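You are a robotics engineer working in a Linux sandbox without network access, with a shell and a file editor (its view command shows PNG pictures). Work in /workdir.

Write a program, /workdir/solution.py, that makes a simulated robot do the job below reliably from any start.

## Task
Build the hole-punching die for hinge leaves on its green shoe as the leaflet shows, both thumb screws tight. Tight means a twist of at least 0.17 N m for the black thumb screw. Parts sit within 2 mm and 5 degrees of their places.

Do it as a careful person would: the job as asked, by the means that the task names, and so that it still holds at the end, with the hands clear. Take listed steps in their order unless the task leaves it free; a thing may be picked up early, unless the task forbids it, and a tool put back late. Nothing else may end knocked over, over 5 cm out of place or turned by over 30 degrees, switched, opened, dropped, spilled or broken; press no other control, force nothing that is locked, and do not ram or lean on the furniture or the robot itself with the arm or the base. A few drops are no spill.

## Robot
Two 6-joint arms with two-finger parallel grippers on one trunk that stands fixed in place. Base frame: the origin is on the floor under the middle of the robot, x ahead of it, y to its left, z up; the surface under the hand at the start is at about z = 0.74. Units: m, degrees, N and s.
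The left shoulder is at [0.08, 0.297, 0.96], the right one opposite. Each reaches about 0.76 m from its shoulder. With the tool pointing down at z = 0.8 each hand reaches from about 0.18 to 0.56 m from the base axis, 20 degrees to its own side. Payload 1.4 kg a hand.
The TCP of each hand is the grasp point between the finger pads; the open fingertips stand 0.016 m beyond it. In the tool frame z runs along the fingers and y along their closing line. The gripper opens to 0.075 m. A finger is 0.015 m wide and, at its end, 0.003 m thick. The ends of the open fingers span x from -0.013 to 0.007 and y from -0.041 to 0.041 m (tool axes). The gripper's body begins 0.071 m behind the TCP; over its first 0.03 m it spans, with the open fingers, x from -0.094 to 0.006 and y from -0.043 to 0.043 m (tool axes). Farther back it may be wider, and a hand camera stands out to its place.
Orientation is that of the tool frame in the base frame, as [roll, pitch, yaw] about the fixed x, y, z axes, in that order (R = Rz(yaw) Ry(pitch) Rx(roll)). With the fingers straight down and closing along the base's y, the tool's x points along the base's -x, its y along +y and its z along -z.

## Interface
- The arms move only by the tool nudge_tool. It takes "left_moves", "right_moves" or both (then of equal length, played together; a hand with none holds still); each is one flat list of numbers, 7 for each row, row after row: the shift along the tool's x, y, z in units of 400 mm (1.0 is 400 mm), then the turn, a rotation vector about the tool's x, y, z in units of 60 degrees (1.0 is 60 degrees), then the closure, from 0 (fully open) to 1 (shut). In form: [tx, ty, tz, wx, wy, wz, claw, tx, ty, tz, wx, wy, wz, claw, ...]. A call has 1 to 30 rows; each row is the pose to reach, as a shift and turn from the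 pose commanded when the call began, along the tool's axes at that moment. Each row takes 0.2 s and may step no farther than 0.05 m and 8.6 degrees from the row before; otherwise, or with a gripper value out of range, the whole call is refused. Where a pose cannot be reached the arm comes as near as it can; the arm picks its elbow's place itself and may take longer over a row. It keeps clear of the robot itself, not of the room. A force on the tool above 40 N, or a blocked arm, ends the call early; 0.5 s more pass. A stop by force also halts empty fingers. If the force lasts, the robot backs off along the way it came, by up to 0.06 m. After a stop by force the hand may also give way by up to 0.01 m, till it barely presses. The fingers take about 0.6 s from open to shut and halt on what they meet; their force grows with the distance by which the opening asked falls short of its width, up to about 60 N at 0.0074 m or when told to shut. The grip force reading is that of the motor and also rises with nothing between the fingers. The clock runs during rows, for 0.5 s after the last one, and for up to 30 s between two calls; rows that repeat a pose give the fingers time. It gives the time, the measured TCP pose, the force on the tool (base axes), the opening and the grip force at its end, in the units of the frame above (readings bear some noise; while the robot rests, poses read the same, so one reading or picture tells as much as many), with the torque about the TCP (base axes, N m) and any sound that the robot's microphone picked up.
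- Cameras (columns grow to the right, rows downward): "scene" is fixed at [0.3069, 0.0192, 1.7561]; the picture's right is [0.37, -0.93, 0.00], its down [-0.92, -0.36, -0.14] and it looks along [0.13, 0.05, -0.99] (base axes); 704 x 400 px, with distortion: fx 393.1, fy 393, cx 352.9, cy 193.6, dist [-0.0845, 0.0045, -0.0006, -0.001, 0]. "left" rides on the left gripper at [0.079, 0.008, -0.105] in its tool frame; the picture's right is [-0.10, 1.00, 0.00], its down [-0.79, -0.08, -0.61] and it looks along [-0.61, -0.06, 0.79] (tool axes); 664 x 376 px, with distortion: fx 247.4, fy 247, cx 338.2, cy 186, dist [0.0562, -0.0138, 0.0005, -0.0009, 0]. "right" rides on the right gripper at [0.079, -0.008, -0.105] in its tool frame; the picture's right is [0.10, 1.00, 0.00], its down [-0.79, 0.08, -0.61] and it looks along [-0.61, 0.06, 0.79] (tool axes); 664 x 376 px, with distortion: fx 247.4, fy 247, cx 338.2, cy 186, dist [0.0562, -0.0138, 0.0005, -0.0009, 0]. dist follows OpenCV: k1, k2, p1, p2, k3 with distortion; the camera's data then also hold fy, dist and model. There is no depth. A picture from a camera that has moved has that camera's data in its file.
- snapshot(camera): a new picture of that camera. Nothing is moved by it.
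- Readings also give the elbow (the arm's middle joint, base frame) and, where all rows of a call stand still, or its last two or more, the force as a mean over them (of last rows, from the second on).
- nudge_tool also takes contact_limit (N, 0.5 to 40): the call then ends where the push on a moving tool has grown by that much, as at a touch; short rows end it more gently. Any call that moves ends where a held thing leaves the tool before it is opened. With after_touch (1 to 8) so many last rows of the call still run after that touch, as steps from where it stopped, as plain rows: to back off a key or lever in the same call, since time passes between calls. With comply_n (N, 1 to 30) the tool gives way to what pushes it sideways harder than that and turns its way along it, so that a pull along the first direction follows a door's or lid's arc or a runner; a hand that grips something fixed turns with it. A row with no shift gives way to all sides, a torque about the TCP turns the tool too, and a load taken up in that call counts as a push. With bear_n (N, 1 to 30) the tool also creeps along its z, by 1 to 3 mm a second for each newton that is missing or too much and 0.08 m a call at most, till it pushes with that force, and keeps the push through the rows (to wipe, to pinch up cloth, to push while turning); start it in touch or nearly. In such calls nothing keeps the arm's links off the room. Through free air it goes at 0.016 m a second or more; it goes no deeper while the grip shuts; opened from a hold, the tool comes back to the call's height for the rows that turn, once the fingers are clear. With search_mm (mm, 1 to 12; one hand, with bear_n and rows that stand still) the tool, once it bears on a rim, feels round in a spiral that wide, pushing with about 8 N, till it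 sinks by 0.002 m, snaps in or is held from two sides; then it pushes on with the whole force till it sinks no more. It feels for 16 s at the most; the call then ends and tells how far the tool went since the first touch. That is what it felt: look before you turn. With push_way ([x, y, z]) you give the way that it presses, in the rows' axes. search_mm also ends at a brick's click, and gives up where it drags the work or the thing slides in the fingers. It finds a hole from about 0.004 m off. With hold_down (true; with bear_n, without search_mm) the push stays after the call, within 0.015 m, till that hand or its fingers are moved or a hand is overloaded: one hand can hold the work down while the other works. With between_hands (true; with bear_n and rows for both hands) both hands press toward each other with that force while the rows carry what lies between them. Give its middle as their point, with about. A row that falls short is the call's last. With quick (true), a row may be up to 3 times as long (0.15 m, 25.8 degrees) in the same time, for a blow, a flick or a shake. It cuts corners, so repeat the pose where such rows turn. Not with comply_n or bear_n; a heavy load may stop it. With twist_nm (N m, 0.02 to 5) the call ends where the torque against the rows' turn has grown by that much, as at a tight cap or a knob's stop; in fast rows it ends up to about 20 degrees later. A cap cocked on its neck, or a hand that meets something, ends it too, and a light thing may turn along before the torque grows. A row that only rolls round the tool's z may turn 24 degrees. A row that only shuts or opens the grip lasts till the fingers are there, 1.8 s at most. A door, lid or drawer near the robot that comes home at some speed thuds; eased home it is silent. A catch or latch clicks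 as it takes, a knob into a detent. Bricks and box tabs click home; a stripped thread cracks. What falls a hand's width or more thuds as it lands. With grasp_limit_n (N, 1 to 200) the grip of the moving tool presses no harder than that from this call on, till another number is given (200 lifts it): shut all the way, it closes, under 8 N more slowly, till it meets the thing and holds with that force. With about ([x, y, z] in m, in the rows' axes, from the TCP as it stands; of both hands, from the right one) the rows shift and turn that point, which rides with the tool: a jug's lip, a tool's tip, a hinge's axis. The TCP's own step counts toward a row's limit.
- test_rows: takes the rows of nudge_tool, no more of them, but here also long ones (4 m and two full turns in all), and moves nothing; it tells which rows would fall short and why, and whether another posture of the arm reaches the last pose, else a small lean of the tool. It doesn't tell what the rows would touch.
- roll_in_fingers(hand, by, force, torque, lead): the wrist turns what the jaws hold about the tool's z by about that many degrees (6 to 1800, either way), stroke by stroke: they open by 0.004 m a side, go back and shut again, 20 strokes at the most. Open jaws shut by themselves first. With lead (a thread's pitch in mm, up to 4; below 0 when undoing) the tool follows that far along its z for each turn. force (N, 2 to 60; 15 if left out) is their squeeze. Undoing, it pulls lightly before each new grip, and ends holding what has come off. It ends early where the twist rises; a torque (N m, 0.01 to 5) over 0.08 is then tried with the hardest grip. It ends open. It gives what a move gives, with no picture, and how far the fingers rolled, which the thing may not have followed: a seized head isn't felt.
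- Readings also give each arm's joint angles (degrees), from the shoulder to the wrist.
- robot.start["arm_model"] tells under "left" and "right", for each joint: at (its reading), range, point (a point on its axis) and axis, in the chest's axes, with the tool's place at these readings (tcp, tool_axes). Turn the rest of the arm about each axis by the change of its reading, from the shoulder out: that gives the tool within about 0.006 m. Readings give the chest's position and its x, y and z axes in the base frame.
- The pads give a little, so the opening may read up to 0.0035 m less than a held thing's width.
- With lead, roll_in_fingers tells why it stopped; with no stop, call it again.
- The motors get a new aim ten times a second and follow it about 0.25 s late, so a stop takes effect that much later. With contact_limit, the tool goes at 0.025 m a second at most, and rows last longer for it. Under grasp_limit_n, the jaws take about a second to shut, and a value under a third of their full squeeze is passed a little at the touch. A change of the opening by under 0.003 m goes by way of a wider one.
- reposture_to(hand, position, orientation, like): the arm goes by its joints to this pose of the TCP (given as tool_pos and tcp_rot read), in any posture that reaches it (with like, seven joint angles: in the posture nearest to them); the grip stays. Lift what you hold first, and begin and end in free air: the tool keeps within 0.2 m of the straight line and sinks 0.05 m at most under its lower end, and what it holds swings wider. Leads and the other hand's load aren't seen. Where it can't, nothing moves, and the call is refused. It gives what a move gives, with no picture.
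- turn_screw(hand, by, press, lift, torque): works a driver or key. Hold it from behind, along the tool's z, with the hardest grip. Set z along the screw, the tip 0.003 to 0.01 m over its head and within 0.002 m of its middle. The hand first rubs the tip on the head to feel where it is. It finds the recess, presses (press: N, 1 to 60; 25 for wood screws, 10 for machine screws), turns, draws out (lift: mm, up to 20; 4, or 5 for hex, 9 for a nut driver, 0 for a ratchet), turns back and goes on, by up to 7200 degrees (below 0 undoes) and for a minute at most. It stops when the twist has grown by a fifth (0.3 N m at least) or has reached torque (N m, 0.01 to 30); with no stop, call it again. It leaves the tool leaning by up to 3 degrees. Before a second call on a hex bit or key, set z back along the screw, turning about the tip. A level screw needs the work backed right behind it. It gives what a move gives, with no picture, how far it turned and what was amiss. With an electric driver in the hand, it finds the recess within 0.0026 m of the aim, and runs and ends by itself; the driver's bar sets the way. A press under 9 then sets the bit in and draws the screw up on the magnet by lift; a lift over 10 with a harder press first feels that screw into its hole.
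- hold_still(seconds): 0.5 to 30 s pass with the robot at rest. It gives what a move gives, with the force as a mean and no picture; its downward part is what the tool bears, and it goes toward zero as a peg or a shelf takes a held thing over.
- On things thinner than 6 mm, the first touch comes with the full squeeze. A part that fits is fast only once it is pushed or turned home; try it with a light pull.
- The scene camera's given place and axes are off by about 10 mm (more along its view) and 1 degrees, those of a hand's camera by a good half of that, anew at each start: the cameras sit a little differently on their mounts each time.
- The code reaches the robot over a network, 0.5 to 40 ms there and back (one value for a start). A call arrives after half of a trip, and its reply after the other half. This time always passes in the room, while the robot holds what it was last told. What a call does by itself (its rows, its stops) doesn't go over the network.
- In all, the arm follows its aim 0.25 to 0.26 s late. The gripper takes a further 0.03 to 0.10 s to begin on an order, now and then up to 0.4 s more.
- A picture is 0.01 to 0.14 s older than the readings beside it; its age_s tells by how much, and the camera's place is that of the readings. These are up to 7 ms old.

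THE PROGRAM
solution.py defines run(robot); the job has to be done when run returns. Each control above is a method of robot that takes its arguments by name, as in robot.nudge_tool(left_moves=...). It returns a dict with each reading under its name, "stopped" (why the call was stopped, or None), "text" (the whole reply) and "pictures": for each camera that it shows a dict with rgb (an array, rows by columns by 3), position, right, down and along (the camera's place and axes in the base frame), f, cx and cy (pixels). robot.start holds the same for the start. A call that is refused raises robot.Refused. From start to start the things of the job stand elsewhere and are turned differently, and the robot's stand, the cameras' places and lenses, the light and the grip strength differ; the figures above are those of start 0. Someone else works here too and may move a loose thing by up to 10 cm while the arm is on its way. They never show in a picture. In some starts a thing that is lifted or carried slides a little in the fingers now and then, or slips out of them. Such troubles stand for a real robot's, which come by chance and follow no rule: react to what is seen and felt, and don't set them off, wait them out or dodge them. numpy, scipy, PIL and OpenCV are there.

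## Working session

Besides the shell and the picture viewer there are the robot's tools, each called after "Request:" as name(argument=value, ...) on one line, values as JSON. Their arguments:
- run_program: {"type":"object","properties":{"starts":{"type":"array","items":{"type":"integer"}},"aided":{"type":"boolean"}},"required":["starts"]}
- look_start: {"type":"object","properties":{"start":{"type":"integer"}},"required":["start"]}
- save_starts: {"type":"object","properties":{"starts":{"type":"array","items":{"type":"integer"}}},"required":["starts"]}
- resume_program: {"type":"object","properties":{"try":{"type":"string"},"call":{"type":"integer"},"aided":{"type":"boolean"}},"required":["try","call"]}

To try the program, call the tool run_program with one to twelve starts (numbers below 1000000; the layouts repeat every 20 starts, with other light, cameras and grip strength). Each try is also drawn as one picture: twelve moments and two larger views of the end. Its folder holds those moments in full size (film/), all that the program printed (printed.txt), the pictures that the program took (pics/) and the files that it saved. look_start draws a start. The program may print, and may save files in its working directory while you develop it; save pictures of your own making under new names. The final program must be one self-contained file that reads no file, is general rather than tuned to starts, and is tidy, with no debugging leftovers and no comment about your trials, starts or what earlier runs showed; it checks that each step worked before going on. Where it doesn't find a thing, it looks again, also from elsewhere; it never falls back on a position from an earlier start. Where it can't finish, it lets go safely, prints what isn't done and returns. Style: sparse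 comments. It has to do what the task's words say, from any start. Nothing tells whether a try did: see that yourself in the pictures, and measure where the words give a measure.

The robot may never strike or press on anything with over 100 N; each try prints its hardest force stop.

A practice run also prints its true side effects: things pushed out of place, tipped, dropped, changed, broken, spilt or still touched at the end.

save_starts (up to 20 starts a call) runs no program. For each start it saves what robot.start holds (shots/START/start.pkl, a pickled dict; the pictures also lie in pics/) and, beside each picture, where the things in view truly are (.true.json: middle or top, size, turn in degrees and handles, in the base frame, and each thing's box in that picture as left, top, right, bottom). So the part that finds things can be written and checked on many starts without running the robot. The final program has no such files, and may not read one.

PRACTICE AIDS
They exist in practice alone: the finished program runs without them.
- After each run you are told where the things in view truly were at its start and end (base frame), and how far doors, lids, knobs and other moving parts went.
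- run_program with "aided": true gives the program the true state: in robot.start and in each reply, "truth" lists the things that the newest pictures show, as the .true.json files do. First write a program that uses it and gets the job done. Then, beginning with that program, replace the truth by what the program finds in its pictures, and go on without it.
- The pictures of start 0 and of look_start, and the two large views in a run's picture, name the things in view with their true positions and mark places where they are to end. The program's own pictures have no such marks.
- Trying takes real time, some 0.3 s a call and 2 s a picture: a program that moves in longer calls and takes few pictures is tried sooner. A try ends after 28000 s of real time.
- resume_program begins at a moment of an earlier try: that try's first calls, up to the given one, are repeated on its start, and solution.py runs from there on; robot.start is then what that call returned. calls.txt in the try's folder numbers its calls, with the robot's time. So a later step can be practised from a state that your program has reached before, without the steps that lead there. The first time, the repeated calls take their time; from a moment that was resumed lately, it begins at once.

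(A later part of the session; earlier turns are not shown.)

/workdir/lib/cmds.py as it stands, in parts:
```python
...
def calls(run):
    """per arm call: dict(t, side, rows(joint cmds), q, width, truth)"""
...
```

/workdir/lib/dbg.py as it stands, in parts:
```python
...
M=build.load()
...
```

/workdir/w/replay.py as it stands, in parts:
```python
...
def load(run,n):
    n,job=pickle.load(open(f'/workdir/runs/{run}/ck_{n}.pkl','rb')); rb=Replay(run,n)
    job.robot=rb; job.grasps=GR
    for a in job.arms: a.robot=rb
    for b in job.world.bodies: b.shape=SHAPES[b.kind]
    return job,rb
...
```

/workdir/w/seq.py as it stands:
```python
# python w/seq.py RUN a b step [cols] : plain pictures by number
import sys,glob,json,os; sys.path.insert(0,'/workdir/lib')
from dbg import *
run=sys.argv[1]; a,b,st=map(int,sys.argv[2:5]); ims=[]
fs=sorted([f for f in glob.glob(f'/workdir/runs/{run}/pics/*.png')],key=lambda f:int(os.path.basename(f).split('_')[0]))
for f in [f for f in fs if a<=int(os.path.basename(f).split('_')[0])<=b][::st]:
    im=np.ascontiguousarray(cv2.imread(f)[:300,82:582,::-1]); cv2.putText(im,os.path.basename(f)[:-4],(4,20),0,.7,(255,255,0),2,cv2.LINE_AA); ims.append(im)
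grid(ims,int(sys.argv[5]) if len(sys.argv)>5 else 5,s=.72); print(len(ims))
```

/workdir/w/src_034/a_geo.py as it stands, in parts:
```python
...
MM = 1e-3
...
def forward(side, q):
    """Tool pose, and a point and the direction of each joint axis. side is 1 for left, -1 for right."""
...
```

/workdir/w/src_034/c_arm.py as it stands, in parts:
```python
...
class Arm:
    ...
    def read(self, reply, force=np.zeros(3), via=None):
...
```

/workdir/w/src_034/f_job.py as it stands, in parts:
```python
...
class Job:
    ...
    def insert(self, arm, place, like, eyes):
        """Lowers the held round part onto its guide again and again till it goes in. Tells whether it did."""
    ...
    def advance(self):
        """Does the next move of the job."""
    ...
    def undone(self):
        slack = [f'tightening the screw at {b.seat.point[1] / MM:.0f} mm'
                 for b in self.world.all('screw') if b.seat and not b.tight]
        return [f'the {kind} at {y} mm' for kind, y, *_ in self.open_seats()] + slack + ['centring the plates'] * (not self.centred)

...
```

```bash
cd /workdir; awk '$1>380 && $1<680' runs/035_start157/calls.txt | awk '{printf "%s:%.1f:%s ", $1,$2-p,substr($4,1,4); p=$2} END{print ""}' | fold -w 220; ls runs/035_start157/pics | grep png | sort -n | tr '\n' ' ' | fold -w 220 | sed -n 6,14p
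```

```text
381:611.6:snap 382:0.0:snap 383:3.0:nudg 384:1.5:nudg 385:1.1:nudg 386:0.0:snap 387:0.1:snap 388:3.0:nudg 389:1.5:nudg 390:1.3:nudg 391:1.5:nudg 392:1.1:nudg 393:0.1:snap 394:0.0:snap 395:1.0:nudg 396:1.7:nudg 397:0.0:sn
ap 398:0.0:snap 399:0.4:test 400:4.7:nudg 401:0.1:snap 402:3.3:nudg 403:3.1:nudg 404:0.0:snap 405:1.4:nudg 406:1.9:nudg 407:0.1:snap 408:0.0:test 409:4.8:nudg 410:5.8:nudg 411:0.1:test 412:4.3:nudg 413:0.0:snap 414:0.0:s
nap 415:3.1:nudg 416:1.5:nudg 417:1.1:nudg 418:0.0:snap 419:0.0:snap 420:3.1:nudg 421:1.5:nudg 422:1.3:nudg 423:1.5:nudg 424:1.1:nudg 425:0.0:snap 426:0.1:snap 427:1.4:nudg 428:1.9:nudg 429:0.0:snap 430:0.1:snap 431:0.6:
test 432:4.8:nudg 433:0.0:snap 434:3.4:nudg 435:0.0:snap 436:1.3:nudg 437:2.2:nudg 438:0.0:snap 439:0.1:test 440:4.4:nudg 441:0.0:test 442:5.2:nudg 443:0.0:snap 444:0.0:snap 445:3.0:nudg 446:1.5:nudg 447:3.6:nudg 448:1.5
:nudg 449:1.1:nudg 450:0.0:snap 451:0.0:snap 452:1.2:nudg 453:2.3:nudg 454:0.1:snap 455:0.0:snap 456:0.3:test 457:6.0:nudg 458:4.3:nudg 459:0.0:snap 460:3.4:nudg 461:0.0:snap 462:1.4:nudg 463:2.1:nudg 464:0.0:snap 465:0.
1:test 466:4.8:nudg 467:0.1:test 468:5.1:nudg 469:0.0:snap 470:0.1:snap 471:3.0:nudg 472:1.5:nudg 473:1.1:nudg 474:0.0:snap 475:0.0:snap 476:3.0:nudg 477:1.6:nudg 478:3.5:nudg 479:1.5:nudg 480:1.1:nudg 481:0.0:snap 482:0
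.0:snap 483:1.2:nudg 484:2.4:nudg 485:0.0:snap 486:0.0:snap 487:0.4:test 488:5.8:nudg 489:3.9:nudg 490:0.0:snap 491:3.6:nudg 492:3.3:nudg 493:0.0:snap 494:1.2:nudg 495:1.7:nudg 496:0.0:snap 497:0.1:test 498:5.4:nudg 499:
1.1:nudg 500:0.1:test 501:2.9:nudg 502:1.2:nudg 503:0.6:test 504:3.0:nudg 505:1.1:nudg 506:0.6:test 507:5.3:nudg 508:0.1:test 509:6.5:nudg 510:0.7:nudg 511:0.0:snap 512:0.1:snap 513:0.1:test 514:3.2:nudg 515:0.1:test 516
:3.3:nudg 517:0.0:snap 518:0.0:snap 519:3.3:nudg 520:1.1:nudg 521:1.5:nudg 522:1.8:nudg 523:0.0:snap 524:0.0:snap 525:0.4:test 526:6.6:nudg 527:0.7:nudg 528:3.9:nudg 529:0.0:snap 530:3.8:nudg 531:0.0:snap 532:1.6:nudg 53
3:2.0:nudg 534:1.1:nudg 535:0.0:test 536:5.4:nudg 537:1.2:nudg 538:0.5:test 539:2.8:nudg 540:0.1:test 541:4.9:nudg 542:0.0:snap 543:0.0:snap 544:3.6:nudg 545:3.3:nudg 546:3.3:nudg 547:3.3:nudg 548:3.3:nudg 549:3.4:nudg 5
50:3.3:nudg 551:1.5:nudg 552:0.0:snap 553:0.0:snap 554:2.0:nudg 555:1.6:nudg 556:1.1:nudg 557:0.0:snap 558:0.0:snap 559:1.3:nudg 560:1.5:nudg 561:0.0:snap 562:0.0:snap 563:0.7:test 564:6.7:nudg 565:0.9:nudg 566:0.0:snap 
567:3.4:nudg 568:3.1:nudg 569:3.1:nudg 570:0.0:snap 571:1.5:nudg 572:2.2:nudg 573:0.0:snap 574:0.1:test 575:4.8:nudg 576:3.7:nudg 577:0.1:test 578:5.1:nudg 579:0.0:snap 580:0.0:snap 581:3.3:nudg 582:2.9:nudg 583:1.5:nudg
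 584:1.2:nudg 585:0.0:snap 586:0.0:snap 587:3.0:nudg 588:1.5:nudg 589:2.1:nudg 590:1.6:nudg 591:1.1:nudg 592:0.0:snap 593:0.0:snap 594:1.2:nudg 595:1.6:nudg 596:0.0:snap 597:0.0:snap 598:0.5:test 599:4.8:nudg 600:0.0:sna
p 601:3.4:nudg 602:3.1:nudg 603:3.3:nudg 604:3.3:nudg 605:0.0:snap 606:1.4:nudg 607:2.1:nudg 608:0.0:snap 609:0.1:test 610:5.0:nudg 611:0.1:test 612:3.1:nudg 613:0.0:snap 614:0.0:snap 615:3.3:nudg 616:1.5:nudg 617:1.1:nu
dg 618:0.0:snap 619:0.0:snap 620:3.1:nudg 621:1.5:nudg 622:2.1:nudg 623:1.5:nudg 624:1.1:nudg 625:0.0:snap 626:0.1:snap 627:1.0:nudg 628:1.5:nudg 629:0.0:snap 630:0.0:snap 631:0.4:test 632:4.7:nudg 633:0.0:snap 634:3.7:n
udg 635:3.3:nudg 636:0.0:snap 637:1.4:nudg 638:2.1:nudg 639:0.0:snap 640:0.1:test 641:5.6:nudg 642:4.3:nudg 643:0.1:test 644:4.7:nudg 645:0.0:snap 646:0.0:snap 647:3.1:nudg 648:1.5:nudg 649:2.1:nudg 650:1.6:nudg 651:1.1:
nudg 652:0.0:snap 653:0.0:snap 654:1.3:nudg 655:1.5:nudg 656:0.0:snap 657:0.1:snap 658:1.0:test 659:5.2:nudg 660:0.0:snap 661:4.2:nudg 662:0.0:snap 663:1.7:nudg 664:2.4:nudg 665:0.0:snap 666:0.8:test 667:6.0:nudg 668:0.1
:test 669:4.2:nudg 670:0.0:snap 671:0.0:snap 672:0.2:test 673:3.4:nudg 674:0.0:snap 675:0.0:snap 676:3.3:nudg 677:1.2:nudg 678:1.1:nudg 679:2.1:nudg 
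0_right.png 283_left.png 284_right.png 288_left.png 291_left.png 296_right.png 301_left.png 307_right.png 311_left.png 314_left.png 317_left.png 322_left.png 323_right.png 327_left.png 328_right.png 335_left.png 336_righ
t.png 339_left.png 340_right.png 344_left.png 346_left.png 350_left.png 355_left.png 356_right.png 362_left.png 363_right.png 366_left.png 367_right.png 370_right.png 373_right.png 376_right.png 382_right.png 383_left.pn
g 387_right.png 388_left.png 393_right.png 394_left.png 400_right.png 401_left.png 404_right.png 405_left.png 409_left.png 411_left.png 415_left.png 420_left.png 421_right.png 425_left.png 426_right.png 430_left.png 431_
right.png 438_left.png 439_right.png 442_left.png 443_right.png 446_left.png 449_left.png 452_left.png 458_left.png 459_right.png 464_left.png 465_right.png 471_left.png 472_right.png 475_left.png 476_right.png 479_left.
png 481_left.png 484_left.png 490_left.png 491_right.png 497_left.png 498_right.png 501_left.png 502_right.png 506_left.png 508_left.png 511_left.png 517_left.png 518_right.png 522_left.png 523_right.png 529_left.png 530
_right.png 533_left.png 534_right.png 538_right.png 542_right.png 545_right.png 560_right.png 561_left.png 567_right.png 568_left.png 573_right.png 574_left.png 579_left.png 581_left.png 592_left.png 593_right.png 603_le
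ft.png 604_right.png 608_left.png 609_right.png 612_left.png 613_right.png 617_left.png 622_left.png 625_left.png 631_left.png 632_right.png 637_left.png 638_right.png 644_left.png 645_right.png 648_left.png 649_right.pn
g 652_left.png 658_left.png 661_left.png 666_left.png 667_right.png 671_left.png 672_right.png 678_left.png 679_right.png 682_left.png 683_right.png 686_left.png 689_left.png 693_left.png 699_left.png 700_right.png 706_l
eft.png 707_right.png 710_left.png 711_right.png 714_right.png 716_right.png 719_right.png 724_right.png 725_left.png 729_right.png 730_left.png 735_right.png 736_left.png 740_right.png 742_right.png 745_right.png 750_ri
```

```bash
cd /workdir; python w/seq.py 035_start157 480 680 2 6; cp w/a.png w/p157.png
```

```text
29
```

View /workdir/w/p157.png

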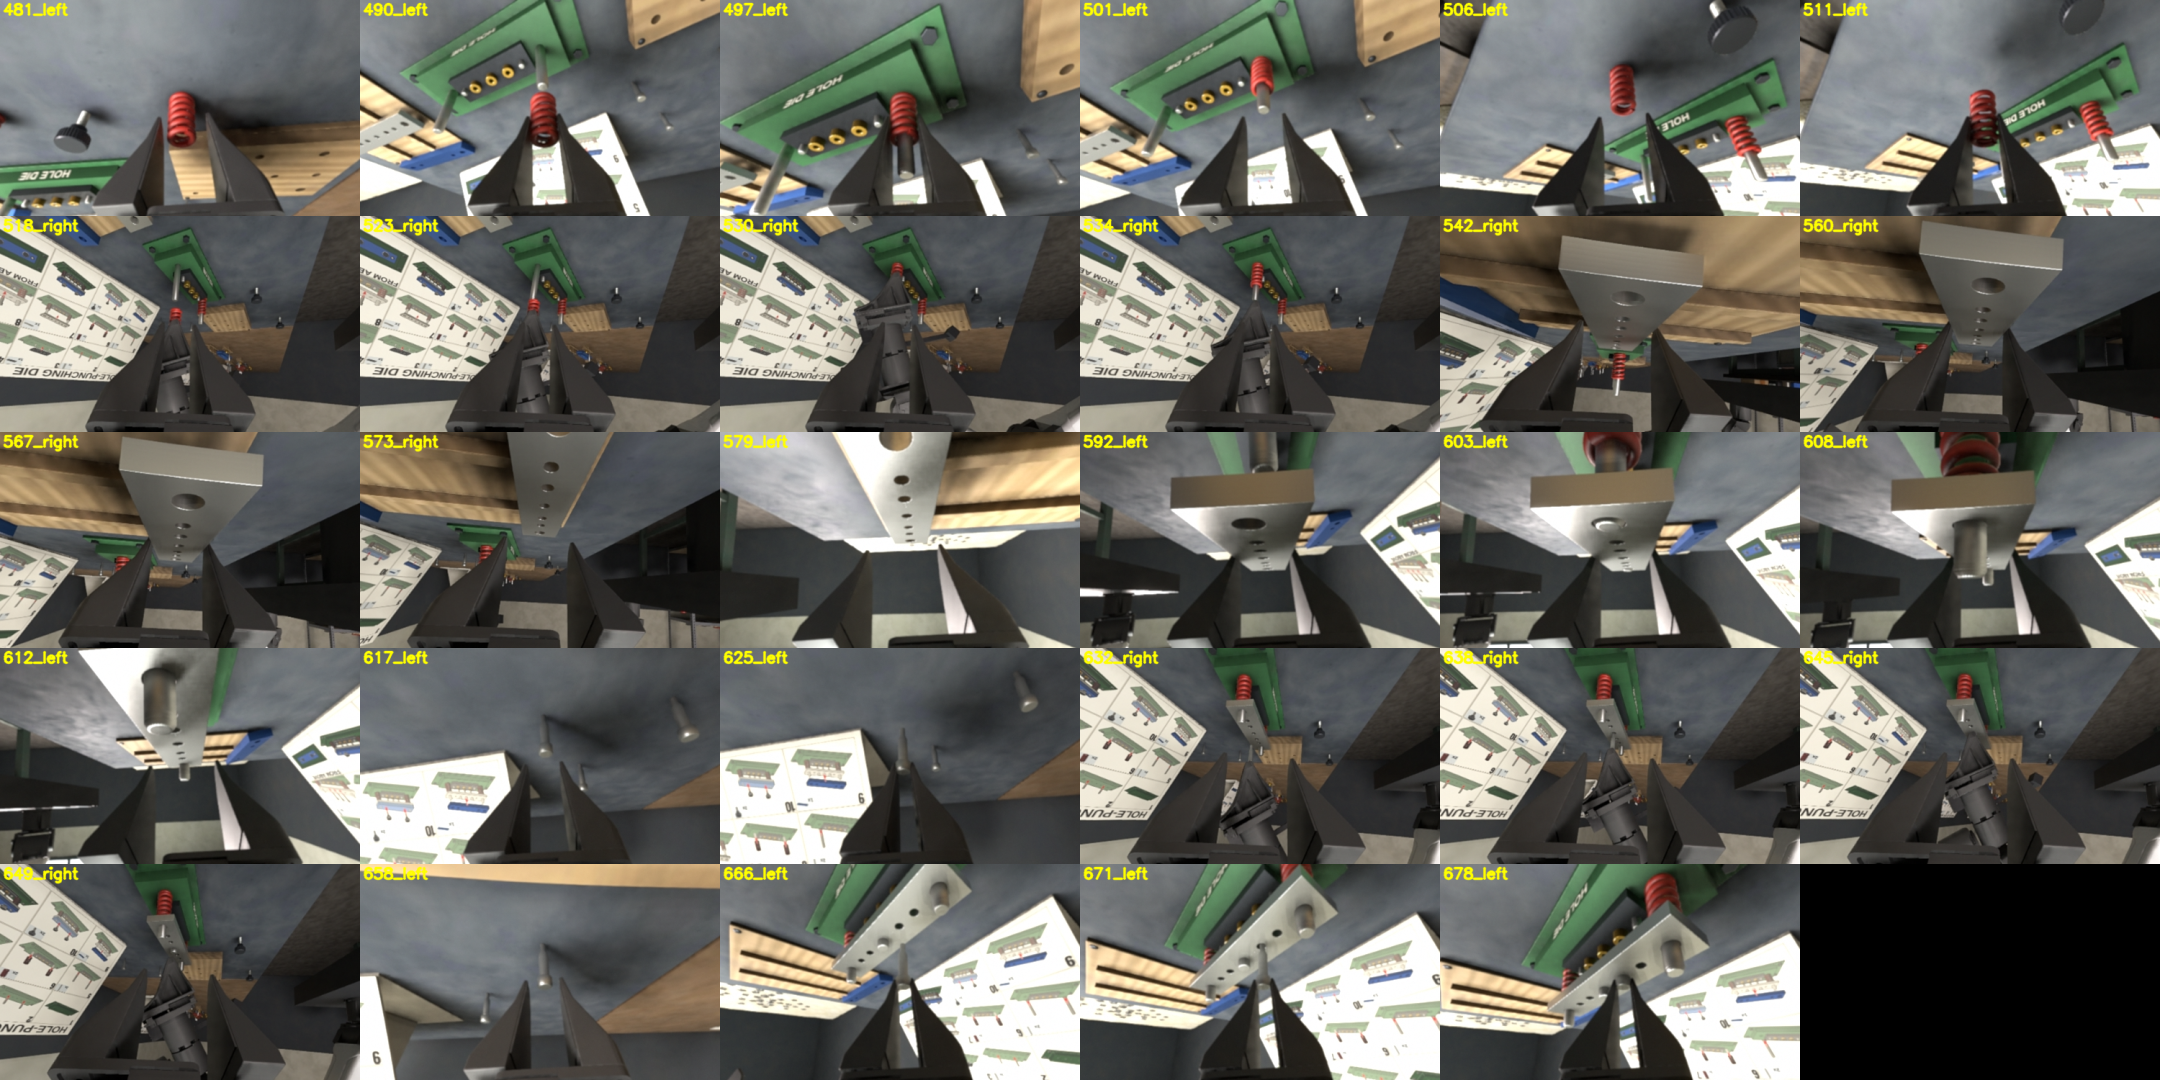

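```bash
cd /workdir; grep -c "has met something" runs/0[23]*/printed.txt | grep -v ":0"; cat w/dev_solution.py | head -120; ls runs/033_start*/ | head -30
```

```text
runs/034_start142/printed.txt:3
runs/035_start154/printed.txt:1
runs/035_start157/printed.txt:5
runs/035_start161/printed.txt:2
runs/035_start162/printed.txt:2
import sys; sys.path.insert(0,'/workdir/lib')
from dbg import *
def run(robot):
    dev_run(robot)
runs/033_start100/:
calls.txt
ck_132.pkl
ck_163.pkl
ck_198.pkl
ck_231.pkl
ck_28.pkl
ck_329.pkl
ck_367.pkl
ck_392.pkl
ck_419.pkl
ck_483.pkl
ck_516.pkl
ck_541.pkl
ck_56.pkl
ck_568.pkl
ck_617.pkl
ck_644.pkl
ck_676.pkl
ck_809.pkl
ck_942.pkl
ck_986.pkl
ck_99.pkl
film
film.png
log.pkl
out.txt
pics
printed.txt
solution.py
```

```bash
cd /workdir; cat w/replay.py; sed -n 828,968p src/f_job.py
```

```text
import sys; sys.path.insert(0,'/workdir/lib')
from dbg import *
import dbg
class Done(BaseException): pass
class Replay:
    class Refused(Exception): pass
    def __init__(s,run,n):
        s.run=run; s.calls=[x for x in pickle.load(open(f'/workdir/runs/{run}/log.pkl','rb')) if x[0] not in('note','start')]; s.n=n; s.t=0; s.until=1e9
    def __getattr__(s,name):
        if name.startswith('__'): raise AttributeError(name)
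        def f(**k):
            if s.n>=len(s.calls): raise Done('end')
            n,kk,r=s.calls[s.n]
            if n!=name:
                if name=='test_rows': raise s.Refused()
                raise Done(f'diverged at {s.n} {n} {name}')
            s.n+=1; r=dict(r); s.t=r.get('t',s.t)
            if s.t>s.until: raise Done('until')
            if n=='snapshot':
                c=kk['camera']; r['pictures']={c:dict(r['lens'],rgb=picture(s.run,r['shot']))}
            return r
        return f
GR={kind:(Grasps.of_round if SHAPES[kind].round else Grasps.of_plate)(SHAPES[kind]) for kind,*_ in STEPS}
def load(run,n):
    n,job=pickle.load(open(f'/workdir/runs/{run}/ck_{n}.pkl','rb')); rb=Replay(run,n)
    job.robot=rb; job.grasps=GR
    for a in job.arms: a.robot=rb
    for b in job.world.bodies: b.shape=SHAPES[b.kind]
    return job,rb
def cks(run): return sorted(int(f.split('ck_')[1][:-4]) for f in glob.glob(f'/workdir/runs/{run}/ck_*.pkl'))
    # Planning

    def shaken(self, cost):
        """After setbacks, chance has a say, so that another way is tried."""
        return cost + self.world.random.random(cost.shape) * min(self.setbacks + self.detours // 3, 3) * 1.5

    def attitude(self, arm, place):
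        """The best orientation of the tool for leaving the held part at a place."""
        grasps = Grasps.in_hand(arm.held)
        cost = self.shaken(place.station(arm.held).costs(grasps)[self.arms.index(arm), 0])
        p, R = (x[0] for x in grasps.at(*place.home()))
        for k in np.argsort(cost)[:12]:
            if cost[k] < NO_WAY and arm.allows([arm.joints_for(p[k], R[k]).q]):
                return R[k]
        raise Trouble(f'the hand finds no way to put the {arm.held.kind} down')

    def leaving(self, body, place, grasps, wanted=True):
        """Cost by arm and grasp of leaving a part at a place."""
        return place.station(body).costs(grasps, wanted).min(2) + grasps.cost

    def ways_on(self, body, seat, grasps, wanted=True):
        """Each stand with the cost by arm and grasp of leaving the part there, and the cost of what then remains to do."""
        anew = self.grasps[body.kind]
        onward = self.leaving(body, seat, anew) if seat else np.where(anew.cost < 8, 0, NO_WAY)[None]
        good = onward.min(0) < min(onward.min() + 12, NO_WAY)
        for stand in stands_for(body):
            there = self.leaving(body, stand, grasps, wanted)
            if there.min() < NO_WAY:
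                yield stand, there, HOP + (Station(body, *stand.home(), LIFT, True).costs(anew, good).min(2) + onward).min()

    def choose_top(self, body, seat):
        """Takes that end of a lying part for its top by which it is easier to bring to the seat."""
        grasps, costs = self.grasps[body.kind], []
        onward = np.minimum(self.leaving(body, seat, grasps) if seat else NO_WAY, 2 * HOP + grasps.cost)
        for _ in range(2):
            body.reverse()
            costs.append((Station(body, body.p, body.R, LIFT, True).costs(grasps).min(2) + onward).min())
        if self.shaken(np.array(costs)).argmin() == 0:
            body.reverse()

    def fetch(self, bodies, seat):
        """Grips the part that is easiest to bring to the seat, by way of a stand if need be. Returns the hand or None."""
        grasps = self.grasps[bodies[0].kind]
        for body in bodies:
            if body.shape.round and body.shape.even and abs(body.R[2, 2]) < .7:
                self.choose_top(body, seat)
        taking = np.array([Station(body, body.p, body.R, LIFT, True).costs(grasps) for body in bodies])
        onward = np.array([self.leaving(body, seat, grasps) if seat else np.full(taking.shape[1:3], NO_WAY) for body in bodies])
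        cost = taking + onward[..., None]
        for k, body in enumerate(bodies):
            if taking[k].min() + HOP + 6 < min(cost.min(), NO_WAY):
                for _, there, remaining in self.ways_on(body, seat, grasps, taking[k].min((0, 2)) < NO_WAY):
                    cost[k] = np.minimum(cost[k], taking[k] + there[..., None] + remaining)
        if self.setbacks > 1:
            cost = np.minimum(cost, taking + NO_WAY / 4)
        cost += self.shaken(np.zeros((len(bodies), 2, 1, cost.shape[3]))) + self.shaken(np.zeros((cost.shape[2], 1))) / 2
        for _ in range(30):
            k, a, i, j = np.unravel_index(cost.argmin(), cost.shape)
            if cost.min() >= NO_WAY:
                break
            body, arm, grasp = bodies[k], self.arms[a], (grasps.spins[j] @ grasps.p[i], grasps.spins[j] @ grasps.R[i])
            self.regain(arm)
            if arm.allows([arm.joints_for(body.point(*grasp[0]), body.R @ grasp[1]).q]):
                dev('print', 'TAKE', body, 'arm', a, 'cost', cost.min(), taking[k, a, i, j], 'tilt', lean(-(body.R @ grasp[1])[:, 2]))  # DEV
                self.take(body, arm, grasp)
                return arm
            cost[k, a, abs(grasps.R - grasps.R[i]).max((1, 2)) < .01, j] = NO_WAY
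        return None

    def deliver(self, arm, seat):
        """Brings the held part to the seat, or to a stand from which that is easier."""
        body, grasps, a = arm.held, Grasps.in_hand(arm.held), self.arms.index(arm)
        best = self.leaving(body, seat, grasps)[a, 0] + 8 * body.misses if seat else NO_WAY, seat
        if best[0] > HOP + 6:
            for stand, there, remaining in self.ways_on(body, seat, grasps):
                best = min(best, (self.shaken(there)[a, 0] + remaining, stand), key=lambda way: way[0])
        dev('print', ' PUT cost', best[0], best[1] is seat or best[1].home()[0], body)  # DEV
        if best[0] < NO_WAY and body.misses < 5:
            (self.seat if best[1] is seat else self.put_down)(arm, best[1])
        elif body.misses:
            self.drop_off(arm)
        else:
            self.rise(arm)
            self.sight_load(arm, [arm], 3, 8)
            raise Trouble(f'there is no place for the {body.kind} as it is held')

    def drop_off(self, arm):
        """Lays the held part on a clear spot of the table, as flat as the way it hangs in the fingers allows."""
        body, points = arm.held, outer_points(arm)
        relief = Relief(self.world.lying())
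        x, y, heading, tilt = (a.ravel() for a in np.meshgrid(np.arange(.26, .5, .03), arm.side * np.arange(0, .37, .03),
                                                              np.arange(-90, 91, 30), (-30, -15, 0, 20, 40)))
        R = tool_axes(heading, tilt)
        p = np.c_[x, y, TABLE - (R[:, 2] @ points.T).min(1)]
        upright, fall = (R @ body.R)[:, 2, 2], (p + R @ body.p)[:, 2] + body.shape.lowest(R @ body.R) - TABLE
        cost = depth_in(relief, placed(points, p, R), .02) * 1000 + posture_cost(arm, p, R, .03) + 300 * fall
        cost += NO_WAY * ~on_table(self.world, p + R @ (body.p + body.R @ body.shape.centre))
        k = (self.shaken(cost) + 20 * (abs(upright) if body.shape.round else 1 - upright)).argmin()
        self.travel(arm, raised(arm, relief, p[k], R[k], .025), R[k])
        self.set_down(arm)

    def set_down(self, arm):
        """Lowers the held part onto whatever is under it, and lets go."""
        body, (p, R, _) = arm.held, arm.tool()
        depth = depth_in(Relief(self.world.lying()), placed(outer_points(arm), p, R), 0)
        arm.bear(arm.line((p + min(depth - 3 * MM, 0) * UP, R, 6 * MM)))
        arm.ease()
        self.let_go(arm)
        self.lose(body)
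        self.world.doubts = [(kind, middle) for kind, middle in self.world.doubts if norm(middle - body.middle()) > .04]

    def loose(self, kind=None):
        return [b for b in self.world.lying() if kind in (b.kind, None) and b.kind not in FIXTURES and not b.seat]

    def move_aside(self, bodies):
        """Takes the first of these parts that can be had to a stand. Tells whether one could."""
        for body in bodies:
            spot = body.middle()
            arm = self.fetch([body], None)
            if arm:
                self.traces.append(spot)
                self.lift(arm)
                self.deliver(arm, None)
                return True
        return False

    def free(self, bodies):
        """Looks anew at parts that cannot be taken, and the next time moves aside what hems them in."""
        gap = lambda other: min(solid.distance((b.middle() - other.p) @ other.R) for b in bodies for solid in other.shape.solids)
        if not (self.setbacks and self.move_aside(sorted([b for b in self.loose() if b not in bodies and gap(b) < .05], key=gap))):
            for body in bodies:
                self.review(body)
                self.settle(body)
            raise Trouble('it cannot be reached')

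    def uncover(self, kind):
        """For a part that is not to be seen: lifts a plate that may cover it, else follows the faintest leads."""
        underside = lambda b: placed(b.shape.lines[b.shape.lines[:, 2] == 0, :3], b.p, b.R)
        room = lambda b: -depth_in(Relief(self.world.lying(but=b)), underside(b)[:, None], 0).min()
        if not self.move_aside([b for b in self.loose() if not b.shape.round and room(b) > 15 * MM]):
            self.seek(kind, LIKELY - .05)
```

```bash
cd /workdir; grep -c "has met something" runs/0[23]*/out.txt 2>/dev/null | grep -v ":0"; ls -d runs/03* | tr '\n' ' '; echo; ls -d w/src_* ; for d in w/src_*; do echo $d $(grep -c "has met something" $d/c_arm.py); done; sed -n 1,200p lib/dbg.py | grep -n "def dev_run" -A70
```

```text
runs/031_start80/out.txt:3
runs/031_start91/out.txt:1
runs/031_start94/out.txt:1
runs/032_start104/out.txt:1
runs/033_start101/out.txt:2
runs/033_start104/out.txt:1
runs/030_start61 runs/030_start62 runs/030_start64 runs/030_start65 runs/030_start67 runs/030_start68 runs/030_start69 runs/030_start70 runs/030_start73 runs/030_start77 runs/030_start78 runs/030_start79 runs/031_start80 runs/031_start82 runs/031_start83 runs/031_start84 runs/031_start86 runs/031_start87 runs/031_start89 runs/031_start91 runs/031_start92 runs/031_start94 runs/031_start95 runs/031_start96 runs/032_start100 runs/032_start101 runs/032_start102 runs/032_start104 runs/032_start105 runs/032_start107 runs/032_start108 runs/032_start110 runs/032_start111 runs/032_start113 runs/032_start117 runs/032_start119 runs/033_start100 runs/033_start101 runs/033_start104 runs/033_start107 runs/033_start110 runs/033_start119 runs/033_start123 runs/033_start126 runs/033_start132 runs/033_start135 runs/033_start136 runs/033_start138 runs/034_start140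 runs/034_start141 runs/034_start142 runs/034_start143 runs/034_start144 runs/034_start145 runs/034_start146 runs/034_start147 runs/034_start148 runs/034_start149 runs/034_start150 runs/034_start151 runs/035_start152 runs/035_start153 runs/035_start154 runs/035_start155 runs/035_start156 runs/035_start157 runs/035_start158 runs/035_start159 runs/035_start160 runs/035_start161 runs/035_start162 runs/035_start163 
w/src_019
w/src_023
w/src_027
w/src_028
w/src_029
w/src_030
w/src_031
w/src_031b
w/src_032
w/src_033
w/src_034
w/src_019 0
w/src_023 0
w/src_027 0
w/src_028 0
w/src_029 0
w/src_030 0
w/src_031 1
w/src_031b 1
w/src_032 1
w/src_033 1
w/src_034 1
127:def dev_run(robot,after=None):
128-    robot=Log(robot); STATE['robot']=robot
129-    with Quiet():
130-        try:
131-            job=restore(robot) or Job(robot)
132-            (after or Job.build)(job)
133-        except Exception: traceback.print_exc(file=sys.stdout)
134-        print('END t=%.0f cpu=%.0f'%(now(robot),time.process_time()))
135-    robot.save()
136-import sys
137:def dev_run(robot):
138-    robot=Log(robot); STATE['robot']=robot; t0=time.time()
139-    with Quiet():
140-        try: M.run(robot)
141-        except Exception: traceback.print_exc(file=sys.stdout)
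142-        print('END t=%.0f cpu=%.0f real=%.0f'%(now(robot),time.process_time(),time.time()-t0))
143-    robot.save()
144-def checkpoint(robot,obj,label=''):
145-    n=sum(x[0] not in('note','start') for x in robot.log)
146-    pickle.dump((n,obj),open(f'ck_{n}.pkl','wb')); print(f'[checkpoint {label}: call {n} t={now(robot)} cpu={time.process_time():.0f}]')
147-
148-NUM={}
149-class Cap(BaseException): pass
150-class Log:
151-    def __init__(s,robot):
152-        s.r=robot; s.log=[('start',{},slim(robot.start))]; s.start=robot.start; s.Refused=robot.Refused; s.truth=robot.start.get('truth'); s.n=0; s.cap=CAP; s.shots=0
153-    def __getattr__(s,n):
154-        if n.startswith('__'): raise AttributeError(n)
155-        def f(**k):
156-            r=getattr(s.r,n)(**k); s.n+=1; s.log.append((n,k,slim(r))); s.truth=r.get('truth') or s.truth
157-            for c,p in (r.get('pictures') or {}).items(): NUM[id(p['rgb'])]=s.shots; s.log[-1][2]['shot']=s.shots; s.log[-1][2]['lens']={k:v for k,v in p.items() if k!='rgb'}; s.shots+=1
158-            if r.get('t',0)>s.cap: s.cap=1e9; raise Cap()
159-            return r
160-        return f
161-    def note(s,**k): s.log.append(('note',k,{}))
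162-    def save(s): pickle.dump(s.log,open('log.pkl','wb'))
163-    def __getstate__(s): return {}
164-CAP=3300
165-def keep(robot,v,tag=''):
166-    robot.note(view=dict(tag=tag,call=NUM.get(id(v.rgb)),p=v.p,R=v.R,focal=v.focal,centre=v.centre,dist=v.dist,side=v.arm.name,tool=v.arm.tool(v.state)[:2],
167-        bodies=[(b.kind,)+b.pose()[:2] for b in v.arm.world.bodies],dots=[(o.body.kind,o.fit,(o.uv+o.shift@o.twist).astype(np.float32)) for o in v.outlines.values()]))
168-class Kept(View):
169-    @property
170-    def rgb(s): return s.__dict__['rgb'] if 'rgb' in s.__dict__ else cv2.imread('/workdir/runs/%s/pics/%03d_%s.png'%(s.run,s.call,s.side))[...,::-1].copy()
171-def kept(run):
172-    out=[]
173-    for n,k,r in pickle.load(open(f'/workdir/runs/{run}/log.pkl','rb')):
174-        if n=='note' and 'view' in k:
175-            v=Kept.__new__(Kept); v.__dict__.update(k['view']); v.run=run; v.size=np.array([664,376]); v.cache={}; out.append(v)
176-    return out
177-def checkpoint(robot,obj,label=''):
178-    g,obj.grasps=obj.grasps,None
179-    pickle.dump((robot.n,obj),open(f'ck_{robot.n}.pkl','wb')); obj.grasps=g; print(f'[checkpoint {label}: call {robot.n} t={now(robot)} cpu={time.process_time():.0f}]')
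180-def verdict(robot,first):
181-    pil=min([t['centre'] for t in first if t['name']=='guide pillar'],key=lambda c:c[1]); sh=np.array([pil[0]-.03,pil[1]-.295,.762]); o=[]
182-    for t in robot.snapshot(camera='scene').get('truth') or []:
183-        k=NAMES.get(t['name'],t['name']); c=(np.array(t['centre'])-sh)/MM
184-        st=[s for s in STEPS if s[0]==k]
185-        if st: c-=[0,min(st[0][1],key=lambda y:abs(y-c[1])),(51 if k=='screw' else st[0][2])+SHAPES[k].height/2/MM]
186-        o.append('%s(%.0f,%.0f,%.0f%s)'%(k[:2]+'P'*('plate' in k),*c,',t%d'%t['tilt'] if t['tilt']>1 else ''))
187-    print('TRUTH',' '.join(o).replace('-0','0'))
188:def dev_run(robot,main=None):
189-    import resource
190-    robot=Log(robot); STATE['robot']=robot; t0=time.time(); first=robot.truth
191-    with Quiet():
192-        try: (main or M.run)(robot)
193-        except Cap: print('Stopped: CAP')
194-        except Exception: traceback.print_exc(file=sys.stdout)
195-        if first: verdict(robot,first)
196-        print('END t=%.0f cpu=%.0f real=%.0f mem=%.0f'%(now(robot),time.process_time(),time.time()-t0,resource.getrusage(0).ru_maxrss/1e3))
197-    robot.save()
198-import functools,glob
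199-@functools.lru_cache(64)
200-def picfiles(run): return [f for f in sorted(glob.glob(f'/workdir/runs/{run}/pics/*.png'),key=lambda f:int(os.path.basename(f).split('_')[0])) if not os.path.basename(f).startswith('000')]
```

```bash
cd /workdir; grep -n "def posture_cost" -B2 -A22 src/e_plan.py; grep -n "mass" src/*.py; grep -n "def gravity_torque" -A10 src/a_geo.py; grep -n "class Station" -A75 src/e_plan.py
```

```text
66-
67-
68:def posture_cost(arm, p, R, lift, least_room=4):
69-    """How awkward tool poses are for an arm, which must also rise by lift."""
70-    q, risen = arm.angles(p, R), arm.angles(p + lift * UP, R)
71-    room = np.minimum(joint_room(q), joint_room(risen))
72-    q, elbow = np.nan_to_num(q), np.nan_to_num(np.minimum(q, risen)[..., 2])
73-    trunk = trunk_room(spheres(arm.side, q, p, R))
74-    tilt = lean(-R[..., 2])
75-    cost = (tilt / 35) ** 2 * (1 + (R[..., 2, 0] > 0)) + (q[..., 5] / 90) ** 2 + (np.maximum(16 - room, 0) / 6) ** 2
76-    cost += (np.maximum(58 - elbow, 0) / 14) ** 2
77-    cost += np.maximum(.015 - trunk, 0) * 100 + np.maximum(-arm.side * p[..., 1], 0) * 5
78-    return np.where((room > least_room) & (trunk > -.03), cost, NO_WAY)
79-
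80-
81-def pad_cover(points, p, R):
82-    """For each tool pose, how many of the points lie between the pads."""
83-    x, _, z = np.moveaxis((points - p[:, None]).astype(np.float32) @ R.astype(np.float32) / MM, -1, 0)
84-    inset = np.minimum(np.minimum(6 - x, 16 - z), (x + 7 + .87 * (16 - z)) * .75)
85-    return (np.clip(inset / 2 + .5, 0, 1) * (z > -12)).sum(1)
86-
87-
88-class Grasps:
89-    """Ways to hold a part: tool poses in its frame, each of which may be spun about its z."""
90-
src/a_geo.py:202:    def __init__(self, solids, edges, holes=(), mass=0.):
src/a_geo.py:203:        self.solids, self.mass = solids, mass
src/a_geo.py:236:    def __init__(self, width, length, height, holes, mass):
src/a_geo.py:241:        super().__init__([block(hx, hy, 0, height)], edges, rims, mass)
src/a_geo.py:249:    def __init__(self, pieces, crisp, mass, bore=0):
src/a_geo.py:260:        super().__init__(solids, rims, [(0, 0, pieces[-1][3], bore)] if bore else (), mass)
src/c_arm.py:75:        return -9.8 * UP * (self.held.shape.mass if self.held else 0)
141:def gravity_torque(R, points, axes):
142-    centres = np.vstack([(points[1:4] + points[2:5]) / 2, points[4] + np.outer([.02, .08], R[:, 2])])
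143-    moments = cross(centres[None] - points[:, None], np.outer(LINK_MASS, -9.8 * UP)[None])
144-    return np.triu((moments * axes[:, None]).sum(-1), -1).sum(1)
145-
146-
147-# ---------------------------------------------------------------- shapes
148-
149-def segment(a, b, step):
150-    a, b = np.array(a, float), np.array(b, float)
151-    n = max(1, round(norm(b - a) / step))
128:class Station:
129-    """A pose at which a part is taken or left, with the cost of each way of holding it there."""
130-
131-    def __init__(self, body, p, R, lift, taking, guided=False):
132-        self.world, self.shape, self.p, self.R = body.world, body.shape, p, R
133-        self.lift, self.taking, self.guided = lift, taking, guided
134-        others = self.world.lying(but=body)
135-        middle = p + R @ body.shape.centre
136-        self.near = Relief(others, middle, (.13, .17), MM)
137-        self.far = Relief(others, middle, (.3, .3), 3 * MM)
138-        for solid in body.shape.solids:
139-            self.far.add(solid, p, R)
140-        self.gaps = (7 * MM, 3 * MM) if taking else (4 * MM, 2 * MM)
141-
142-    def slant(self, R):
143-        """The angle between the fingers' closing line and the width of a plate."""
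144-        return np.arccos(abs(R[..., 1] @ self.R[:, 0]).clip(.5, 1)) * (not self.shape.round)
145-
146-    def crowding(self, p, R):
147-        """The cost of nearness to other things, and the opening that the fingers should have."""
148-        X = placed(HAND_POINTS, p, R)
149-        room = -depth_in(self.far, X, 6 * MM)
150-        cost = np.where(room > 2 * MM, np.maximum(.015 - room, 0) * 150 + (depth_in(self.far, X, 15 * MM) > 0), NO_WAY)
151-        width = self.shape.width / np.cos(self.slant(R)) + .022 * np.tan(self.slant(R))
152-        best, openings = np.full(len(p), NO_WAY), width + 2 * self.gaps[0]
153-        for gap, extra in zip(self.gaps, (0, 1.5)):
154-            k = np.flatnonzero((cost < NO_WAY) & (best > extra))
155-            X = placed(both_fingers(width[k] + 2 * gap), p[k], R[k])
156-            room = -depth_in(self.near, X, MM)
157-            own = np.where(room > .4 * MM, extra + np.maximum(2 * MM - room, 0) * 500, NO_WAY)
158-            own += sum(weight * (depth_in(self.near, X, margin * MM) > 0) for margin, weight in ((2, 2), (4, 1), (8, .4)))
159-            openings[k] = np.where(own < best[k], width[k] + 2 * gap, openings[k])
160-            best[k] = np.minimum(best[k], own)
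161-        return cost + best, openings
162-
163-    def opening(self, p, R):
164-        return self.crowding(p[None], R[None])[1][0]
165-
166-    def costs(self, grasps, wanted=True):
167-        """Cost by arm, grasp and spin. More is put up with for a grasp that is already made."""
168-        p, R = grasps.at(self.p + UP * (3 * MM if grasps.given else 0 if self.taking else MM), self.R)
169-        total = np.full((2, *p.shape[:2]), NO_WAY)
170-        fit = abs(R[..., 2, 1]) < .3 if self.shape.round else self.slant(R) < (5 if self.guided else 90) * DEG
171-        usable = fit & np.reshape(wanted, (-1, 1)) & (R[..., 2, 2] < -.35) & (p[..., 2] > TABLE)
172-        p, R = p[usable], R[usable]
173-        posture = np.array([posture_cost(arm, p, R, self.lift, 1 if grasps.given else 4) for arm in self.world.arms])
174-        reached = np.flatnonzero(posture.min(0) < NO_WAY)
175-        for k in np.array_split(reached, len(reached) // 1000 + 1):
176-            posture[:, k] += self.crowding(p[k], R[k])[0] + (R[k, 2, 1] / .15) ** 2 * self.shape.round
177-        total[:, usable] = np.minimum(posture, NO_WAY)
178-        return total
179-
180-
181-def outer_points(arm):
182-    opening = max(arm.state.opening, (1 - arm.claw) * FULL_OPENING)
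183-    points = [HAND_POINTS, both_fingers(opening)]
184-    if arm.held:
185-        shape = arm.held.shape
186-        points.append(np.vstack([shape.points, shape.lines[:, :3]]) @ arm.held.R.T + arm.held.p)
187-    return np.vstack(points)
188-
189-
190-def raised(arm, relief, p, R, gap=.012):
191-    """The lowest point above p, within reach, at which the hand and its load clear the things by a gap."""
192-    rise = depth_in(relief, placed(outer_points(arm), p, R), 9 * MM + gap / 2) + gap
193-    rises = np.linspace(np.clip(rise, 0, .2), 0, 12)
194-    reached = joint_room(arm.angles(p + np.outer(rises, UP), np.tile(R, (12, 1, 1)))) > 2
195-    return p + UP * rises[reached.argmax()] * reached.any()
196-
197-
198-def way_out(arm, relief, p, R):
199-    """p, or a point beside it if the reach ends there below the tops of things."""
200-    shifts = .035 * corners((0, -1, 1), (0, -1, 1), (0, .5, 1))
201-    cost = sum(np.maximum(depth_in(relief, placed(outer_points(arm), p + t * shifts, R), t * 12 * MM) + 4 * MM, 0)
202-               for t in (.25, .5, 1))
203-    cost[1:] += MM + NO_WAY * (joint_room(arm.angles(p + shifts, np.tile(R, (len(shifts), 1, 1)))) < 2)[1:]
```

```bash
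cd /workdir; for r in 031_start80 031_start91 031_start94 032_start104 033_start101 033_start104; do echo == $r; grep -B3 -A1 "has met something" runs/$r/out.txt | cut -c1-200; done; grep -n "Plate(" src/a_geo.py
cat > w/met.py <<'EOF'
# the misses of free moves, with and without a plate in the hand
import sys; sys.path.insert(0,'/workdir/lib'); sys.path.insert(0,'/workdir/w')
from replay import *
def go(run,n):
    job,rb=load(run,n)
    orig=M.Arm.follow
    def follow(arm,path,hold=3,trim=0.):
        n0=rb.n; q0=arm.state.q.copy()
        try: return orig(arm,path,hold,trim)
        finally:
            if arm.held and not arm.held.shape.round:
                rs=[c[2] for c in rb.calls[n0:rb.n]]
                for r in rs[-2:]:
                    q=np.delete(r[arm.name+'_joint angles'],2)
                    print('  call',n0,arm.name,arm.held.kind,'hold',hold,'rows',len(path),'short',np.round(path[-1]-q,1),'mm',np.round((forward(arm.side,path[-1])[0]-forward(arm.side,q)[0])/MM),'F',r[arm.name+'_wrist_force'],'q',np.round(q),file=sys.__stdout__)
    M.Arm.follow=follow
    before=job.undone()
    try:
        for _ in range(8):
            try: job.advance()
            except M.Trouble as t: print('TROUBLE',t,file=sys.__stdout__); job.setbacks+=1; [setattr(a.held,'misses',a.held.misses+1) for a in job.arms if a.held]
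            if job.undone()!=before: break
    except Done as d: print('done',d,file=sys.__stdout__)
    M.Arm.follow=orig
import io,contextlib
for run in sys.argv[1:]:
    txt=open(f'/workdir/runs/{run}/out.txt').read()
    n=int([l for l in txt.split('\n') if l.startswith('[checkpoint spring at -72')][0].split('call ')[1].split()[0])
    print(run,n)
    with contextlib.redirect_stdout(io.StringIO()):
        import copy
        go(run,n)
EOF
sed -n 1,30p lib/dbg.py
```

```text
== 031_start80
1482    lower [ 0.1 -1.8  0.7]
1482    look [0.62] screw [0.528 0.065 0.819] lean 8.5
1483    grip 23.70
1486 TROUBLE  the hand has met something
1486  PUT cost 8.20 True foot [11.7  0.  40.1] axis [15.8 -0. ] sd [0.8 0.2 0.5]
1490 TROUBLE  the hand has met something
1490  PUT cost 12.61 [ 0.481  0.281  0.748] foot [11.7  0.  40.1] axis [15.8 -0. ] sd [0.8 0.2 0.5]
--
1526    landed [-7.8  4.8 -0.0] -23.58 aim [ 0.0 -0.2  0.0] trim [ 0.9 -0.2  0.0]
1528 TROUBLE  the screw does not go in
1528  PUT cost 12.27 [ 0.481  0.379  0.748] foot [ 2.8 -0.2 42.6] axis [ 1.3 -0.5] sd [0.4 0.2 0.3]
1540 TROUBLE  the hand has met something
1540  PUT cost 13.07 [ 0.429  0.364  0.748] foot [ 2.8 -0.2 42.6] axis [ 1.3 -0.5] sd [0.4 0.2 0.3]
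== 031_start91
  22 mount [0.91 0.91 0.91 0.91 0.91 0.91 0.91 0.91 0.91] [ 0.3 -1.0 -5.1]
Stopped: the hand has met something. Not done: the dowel at 46 mm, the dowel at -46 mm, the die plate at 0 mm, the bush at 0 mm, the bush at 26 mm, the bush at -26 mm, the pillar at 72 mm, the pillar 
TRUTH pi(30,283,3) do(30,199,3) sp(-164,-39,-22) pi(30,223,3) do(30,154,3) sp(98,-62,-22) diP(-79,-279,-4) bu(-198,-157,-23) pu(-112,103,-46) bu(-66,133,-23) pu(-46,392,-46) bu(-189,-43,-23) pu(-173,-
== 031_start94
 572    grip 41.70
 574    look [0.68] foot [ 5.4  0.1 14.8] axis [37.7  0.2] sd [0.1 0.1 0.2]
 574  PUT cost 1.83 True foot [ 5.4  0.1 14.8] axis [37.7  0.2] sd [0.1 0.1 0.2]
 581 TROUBLE  the hand has met something
 581  PUT cost 9.83 True foot [ 5.4  0.1 14.8] axis [37.7  0.2] sd [0.1 0.1 0.2]
== 032_start104
 592    grip 41.90
 594    look [0.64] foot [-6.8 -0.  14.1] axis [-22.5  -0.1] sd [0.2 0.1 0.3]
 594  PUT cost 3.05 True foot [-6.8 -0.  14.1] axis [-22.5  -0.1] sd [0.2 0.1 0.3]
 606 TROUBLE  the hand has met something
 606  PUT cost 11.05 True foot [-6.8 -0.  14.1] axis [-22.5  -0.1] sd [0.2 0.1 0.3]
== 033_start101
 254    pressed [ 1.3  1.0  0.1] -8.37 [-5.4 -3.9 -3.6]
 255    pressed [-1.1 -1.1  0.1] -7.04 [-6.8 -4.9 -3.2]
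 257    pressed [-2.9 -2.8  0.1] -3.28 [-0.7 -0.7 -2.5]
 261 TROUBLE  the hand has met something
 261  PUT cost 24.07 [ 0.403 -0.197  0.759] foot [-0.5  0.1 20.7] axis [25.7 -0.1] sd [0.1 0.1 0.2]
--
 709    grip 41.70
 711    look [0.60] foot [ 4.9  0.1 16.4] axis [37.9 -0.4] sd [0.1 0.1 0.2]
 711  PUT cost 2.80 True foot [ 4.9  0.1 16.4] axis [37.9 -0.4] sd [0.1 0.1 0.2]
 718 TROUBLE  the hand has met something
 718  PUT cost 10.80 True foot [ 4.9  0.1 16.4] axis [37.9 -0.4] sd [0.1 0.1 0.2]
== 033_start104
 748    pressed [-1.2  0.4  0.1] 9.73 [-3.9 -1.3  0.3]
 748    look [0.77 0.69] foot [-5.5 -0.  16.4] axis [-16.3  -0. ] sd [0.1 0.1 0.2]
 748    ends 8.87 7.86
 754 TROUBLE  the hand has met something
 754  PUT cost 12.33 True foot [-5.5 -0.  16.4] axis [-16.3  -0. ] sd [0.1 0.1 0.2]
235:class Plate(Shape):
336:    'die plate': Plate(40, 114, 10, ((0, 7.2), (26, 7.2), (46, 4.2)), .3),
337:    'punch plate': Plate(42, 174, 10, ((0, 4.2), (26, 4.2), (46, 3.5), (72, 6.3)), .2),
338:    'top plate': Plate(42, 174, 15, ((46, 4.3), (72, 6.3)), .3),
import os; os.environ['OMP_NUM_THREADS']='1'; os.environ['OPENBLAS_NUM_THREADS']='1'
import pickle,time,numpy as np,cv2,build
cv2.setNumThreads(1)
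M=build.load()
from main import *
np.set_printoptions(precision=3,suppress=True,linewidth=170)
NAMES={'guide pillar':'pillar','dowel':'dowel','red die spring':'spring','black die plate':'die plate','gold die bush':'bush','hole punch':'punch','silver punch plate':'punch plate','blue top plate':'top plate','black thumb screw':'screw'}
def grid(ims,n,name='/workdir/w/a.png',s=1):
    ims=[np.ascontiguousarray(i) for i in ims]
    ims=[np.dstack([i]*3) if i.ndim==2 else i for i in ims]
    h=max(i.shape[0] for i in ims); w=max(i.shape[1] for i in ims)
    ims=[np.pad(i,((0,h-i.shape[0]),(0,w-i.shape[1]),(0,0))) for i in ims]
    while len(ims)%n: ims.append(np.zeros_like(ims[0]))
    g=np.vstack([np.hstack(ims[i:i+n]) for i in range(0,len(ims),n)])
    if s!=1: g=cv2.resize(g,None,fx=s,fy=s,interpolation=cv2.INTER_CUBIC if s>1 else cv2.INTER_AREA)
    cv2.imwrite(name,g[...,::-1])
def overlay(v,s=2,at=None,half=(80,60),dots=True,gain=1):
    im=cv2.resize(np.clip(v.rgb*float(gain),0,255).astype(np.uint8),None,fx=s,fy=s,interpolation=cv2.INTER_CUBIC)
    for o in v.outlines.values() if dots else []:
        v0=(v.p,v.R); 
        for u in (o.uv+o.shift@o.twist+.5)*s-.5: cv2.circle(im,(int(u[0]*16),int(u[1]*16)),10,(255,0,255) if o.fit>.2 else (255,255,0),-1,cv2.LINE_AA,4)
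    if at is not None:
        u=(v.project(at) if len(at)==3 else np.array(at)); u=np.clip(u,half,v.size-half).astype(int)
        im=im[(u[1]-half[1])*s:(u[1]+half[1])*s,(u[0]-half[0])*s:(u[0]+half[0])*s]
    return im
class Log:
    def __init__(s,robot):
        s.r=robot; s.log=[('start',{},robot.start)]; s.start=robot.start; s.Refused=robot.Refused; s.truth=robot.start.get('truth')
    def __getattr__(s,n):
        if n.startswith('__'): raise AttributeError(n)
```

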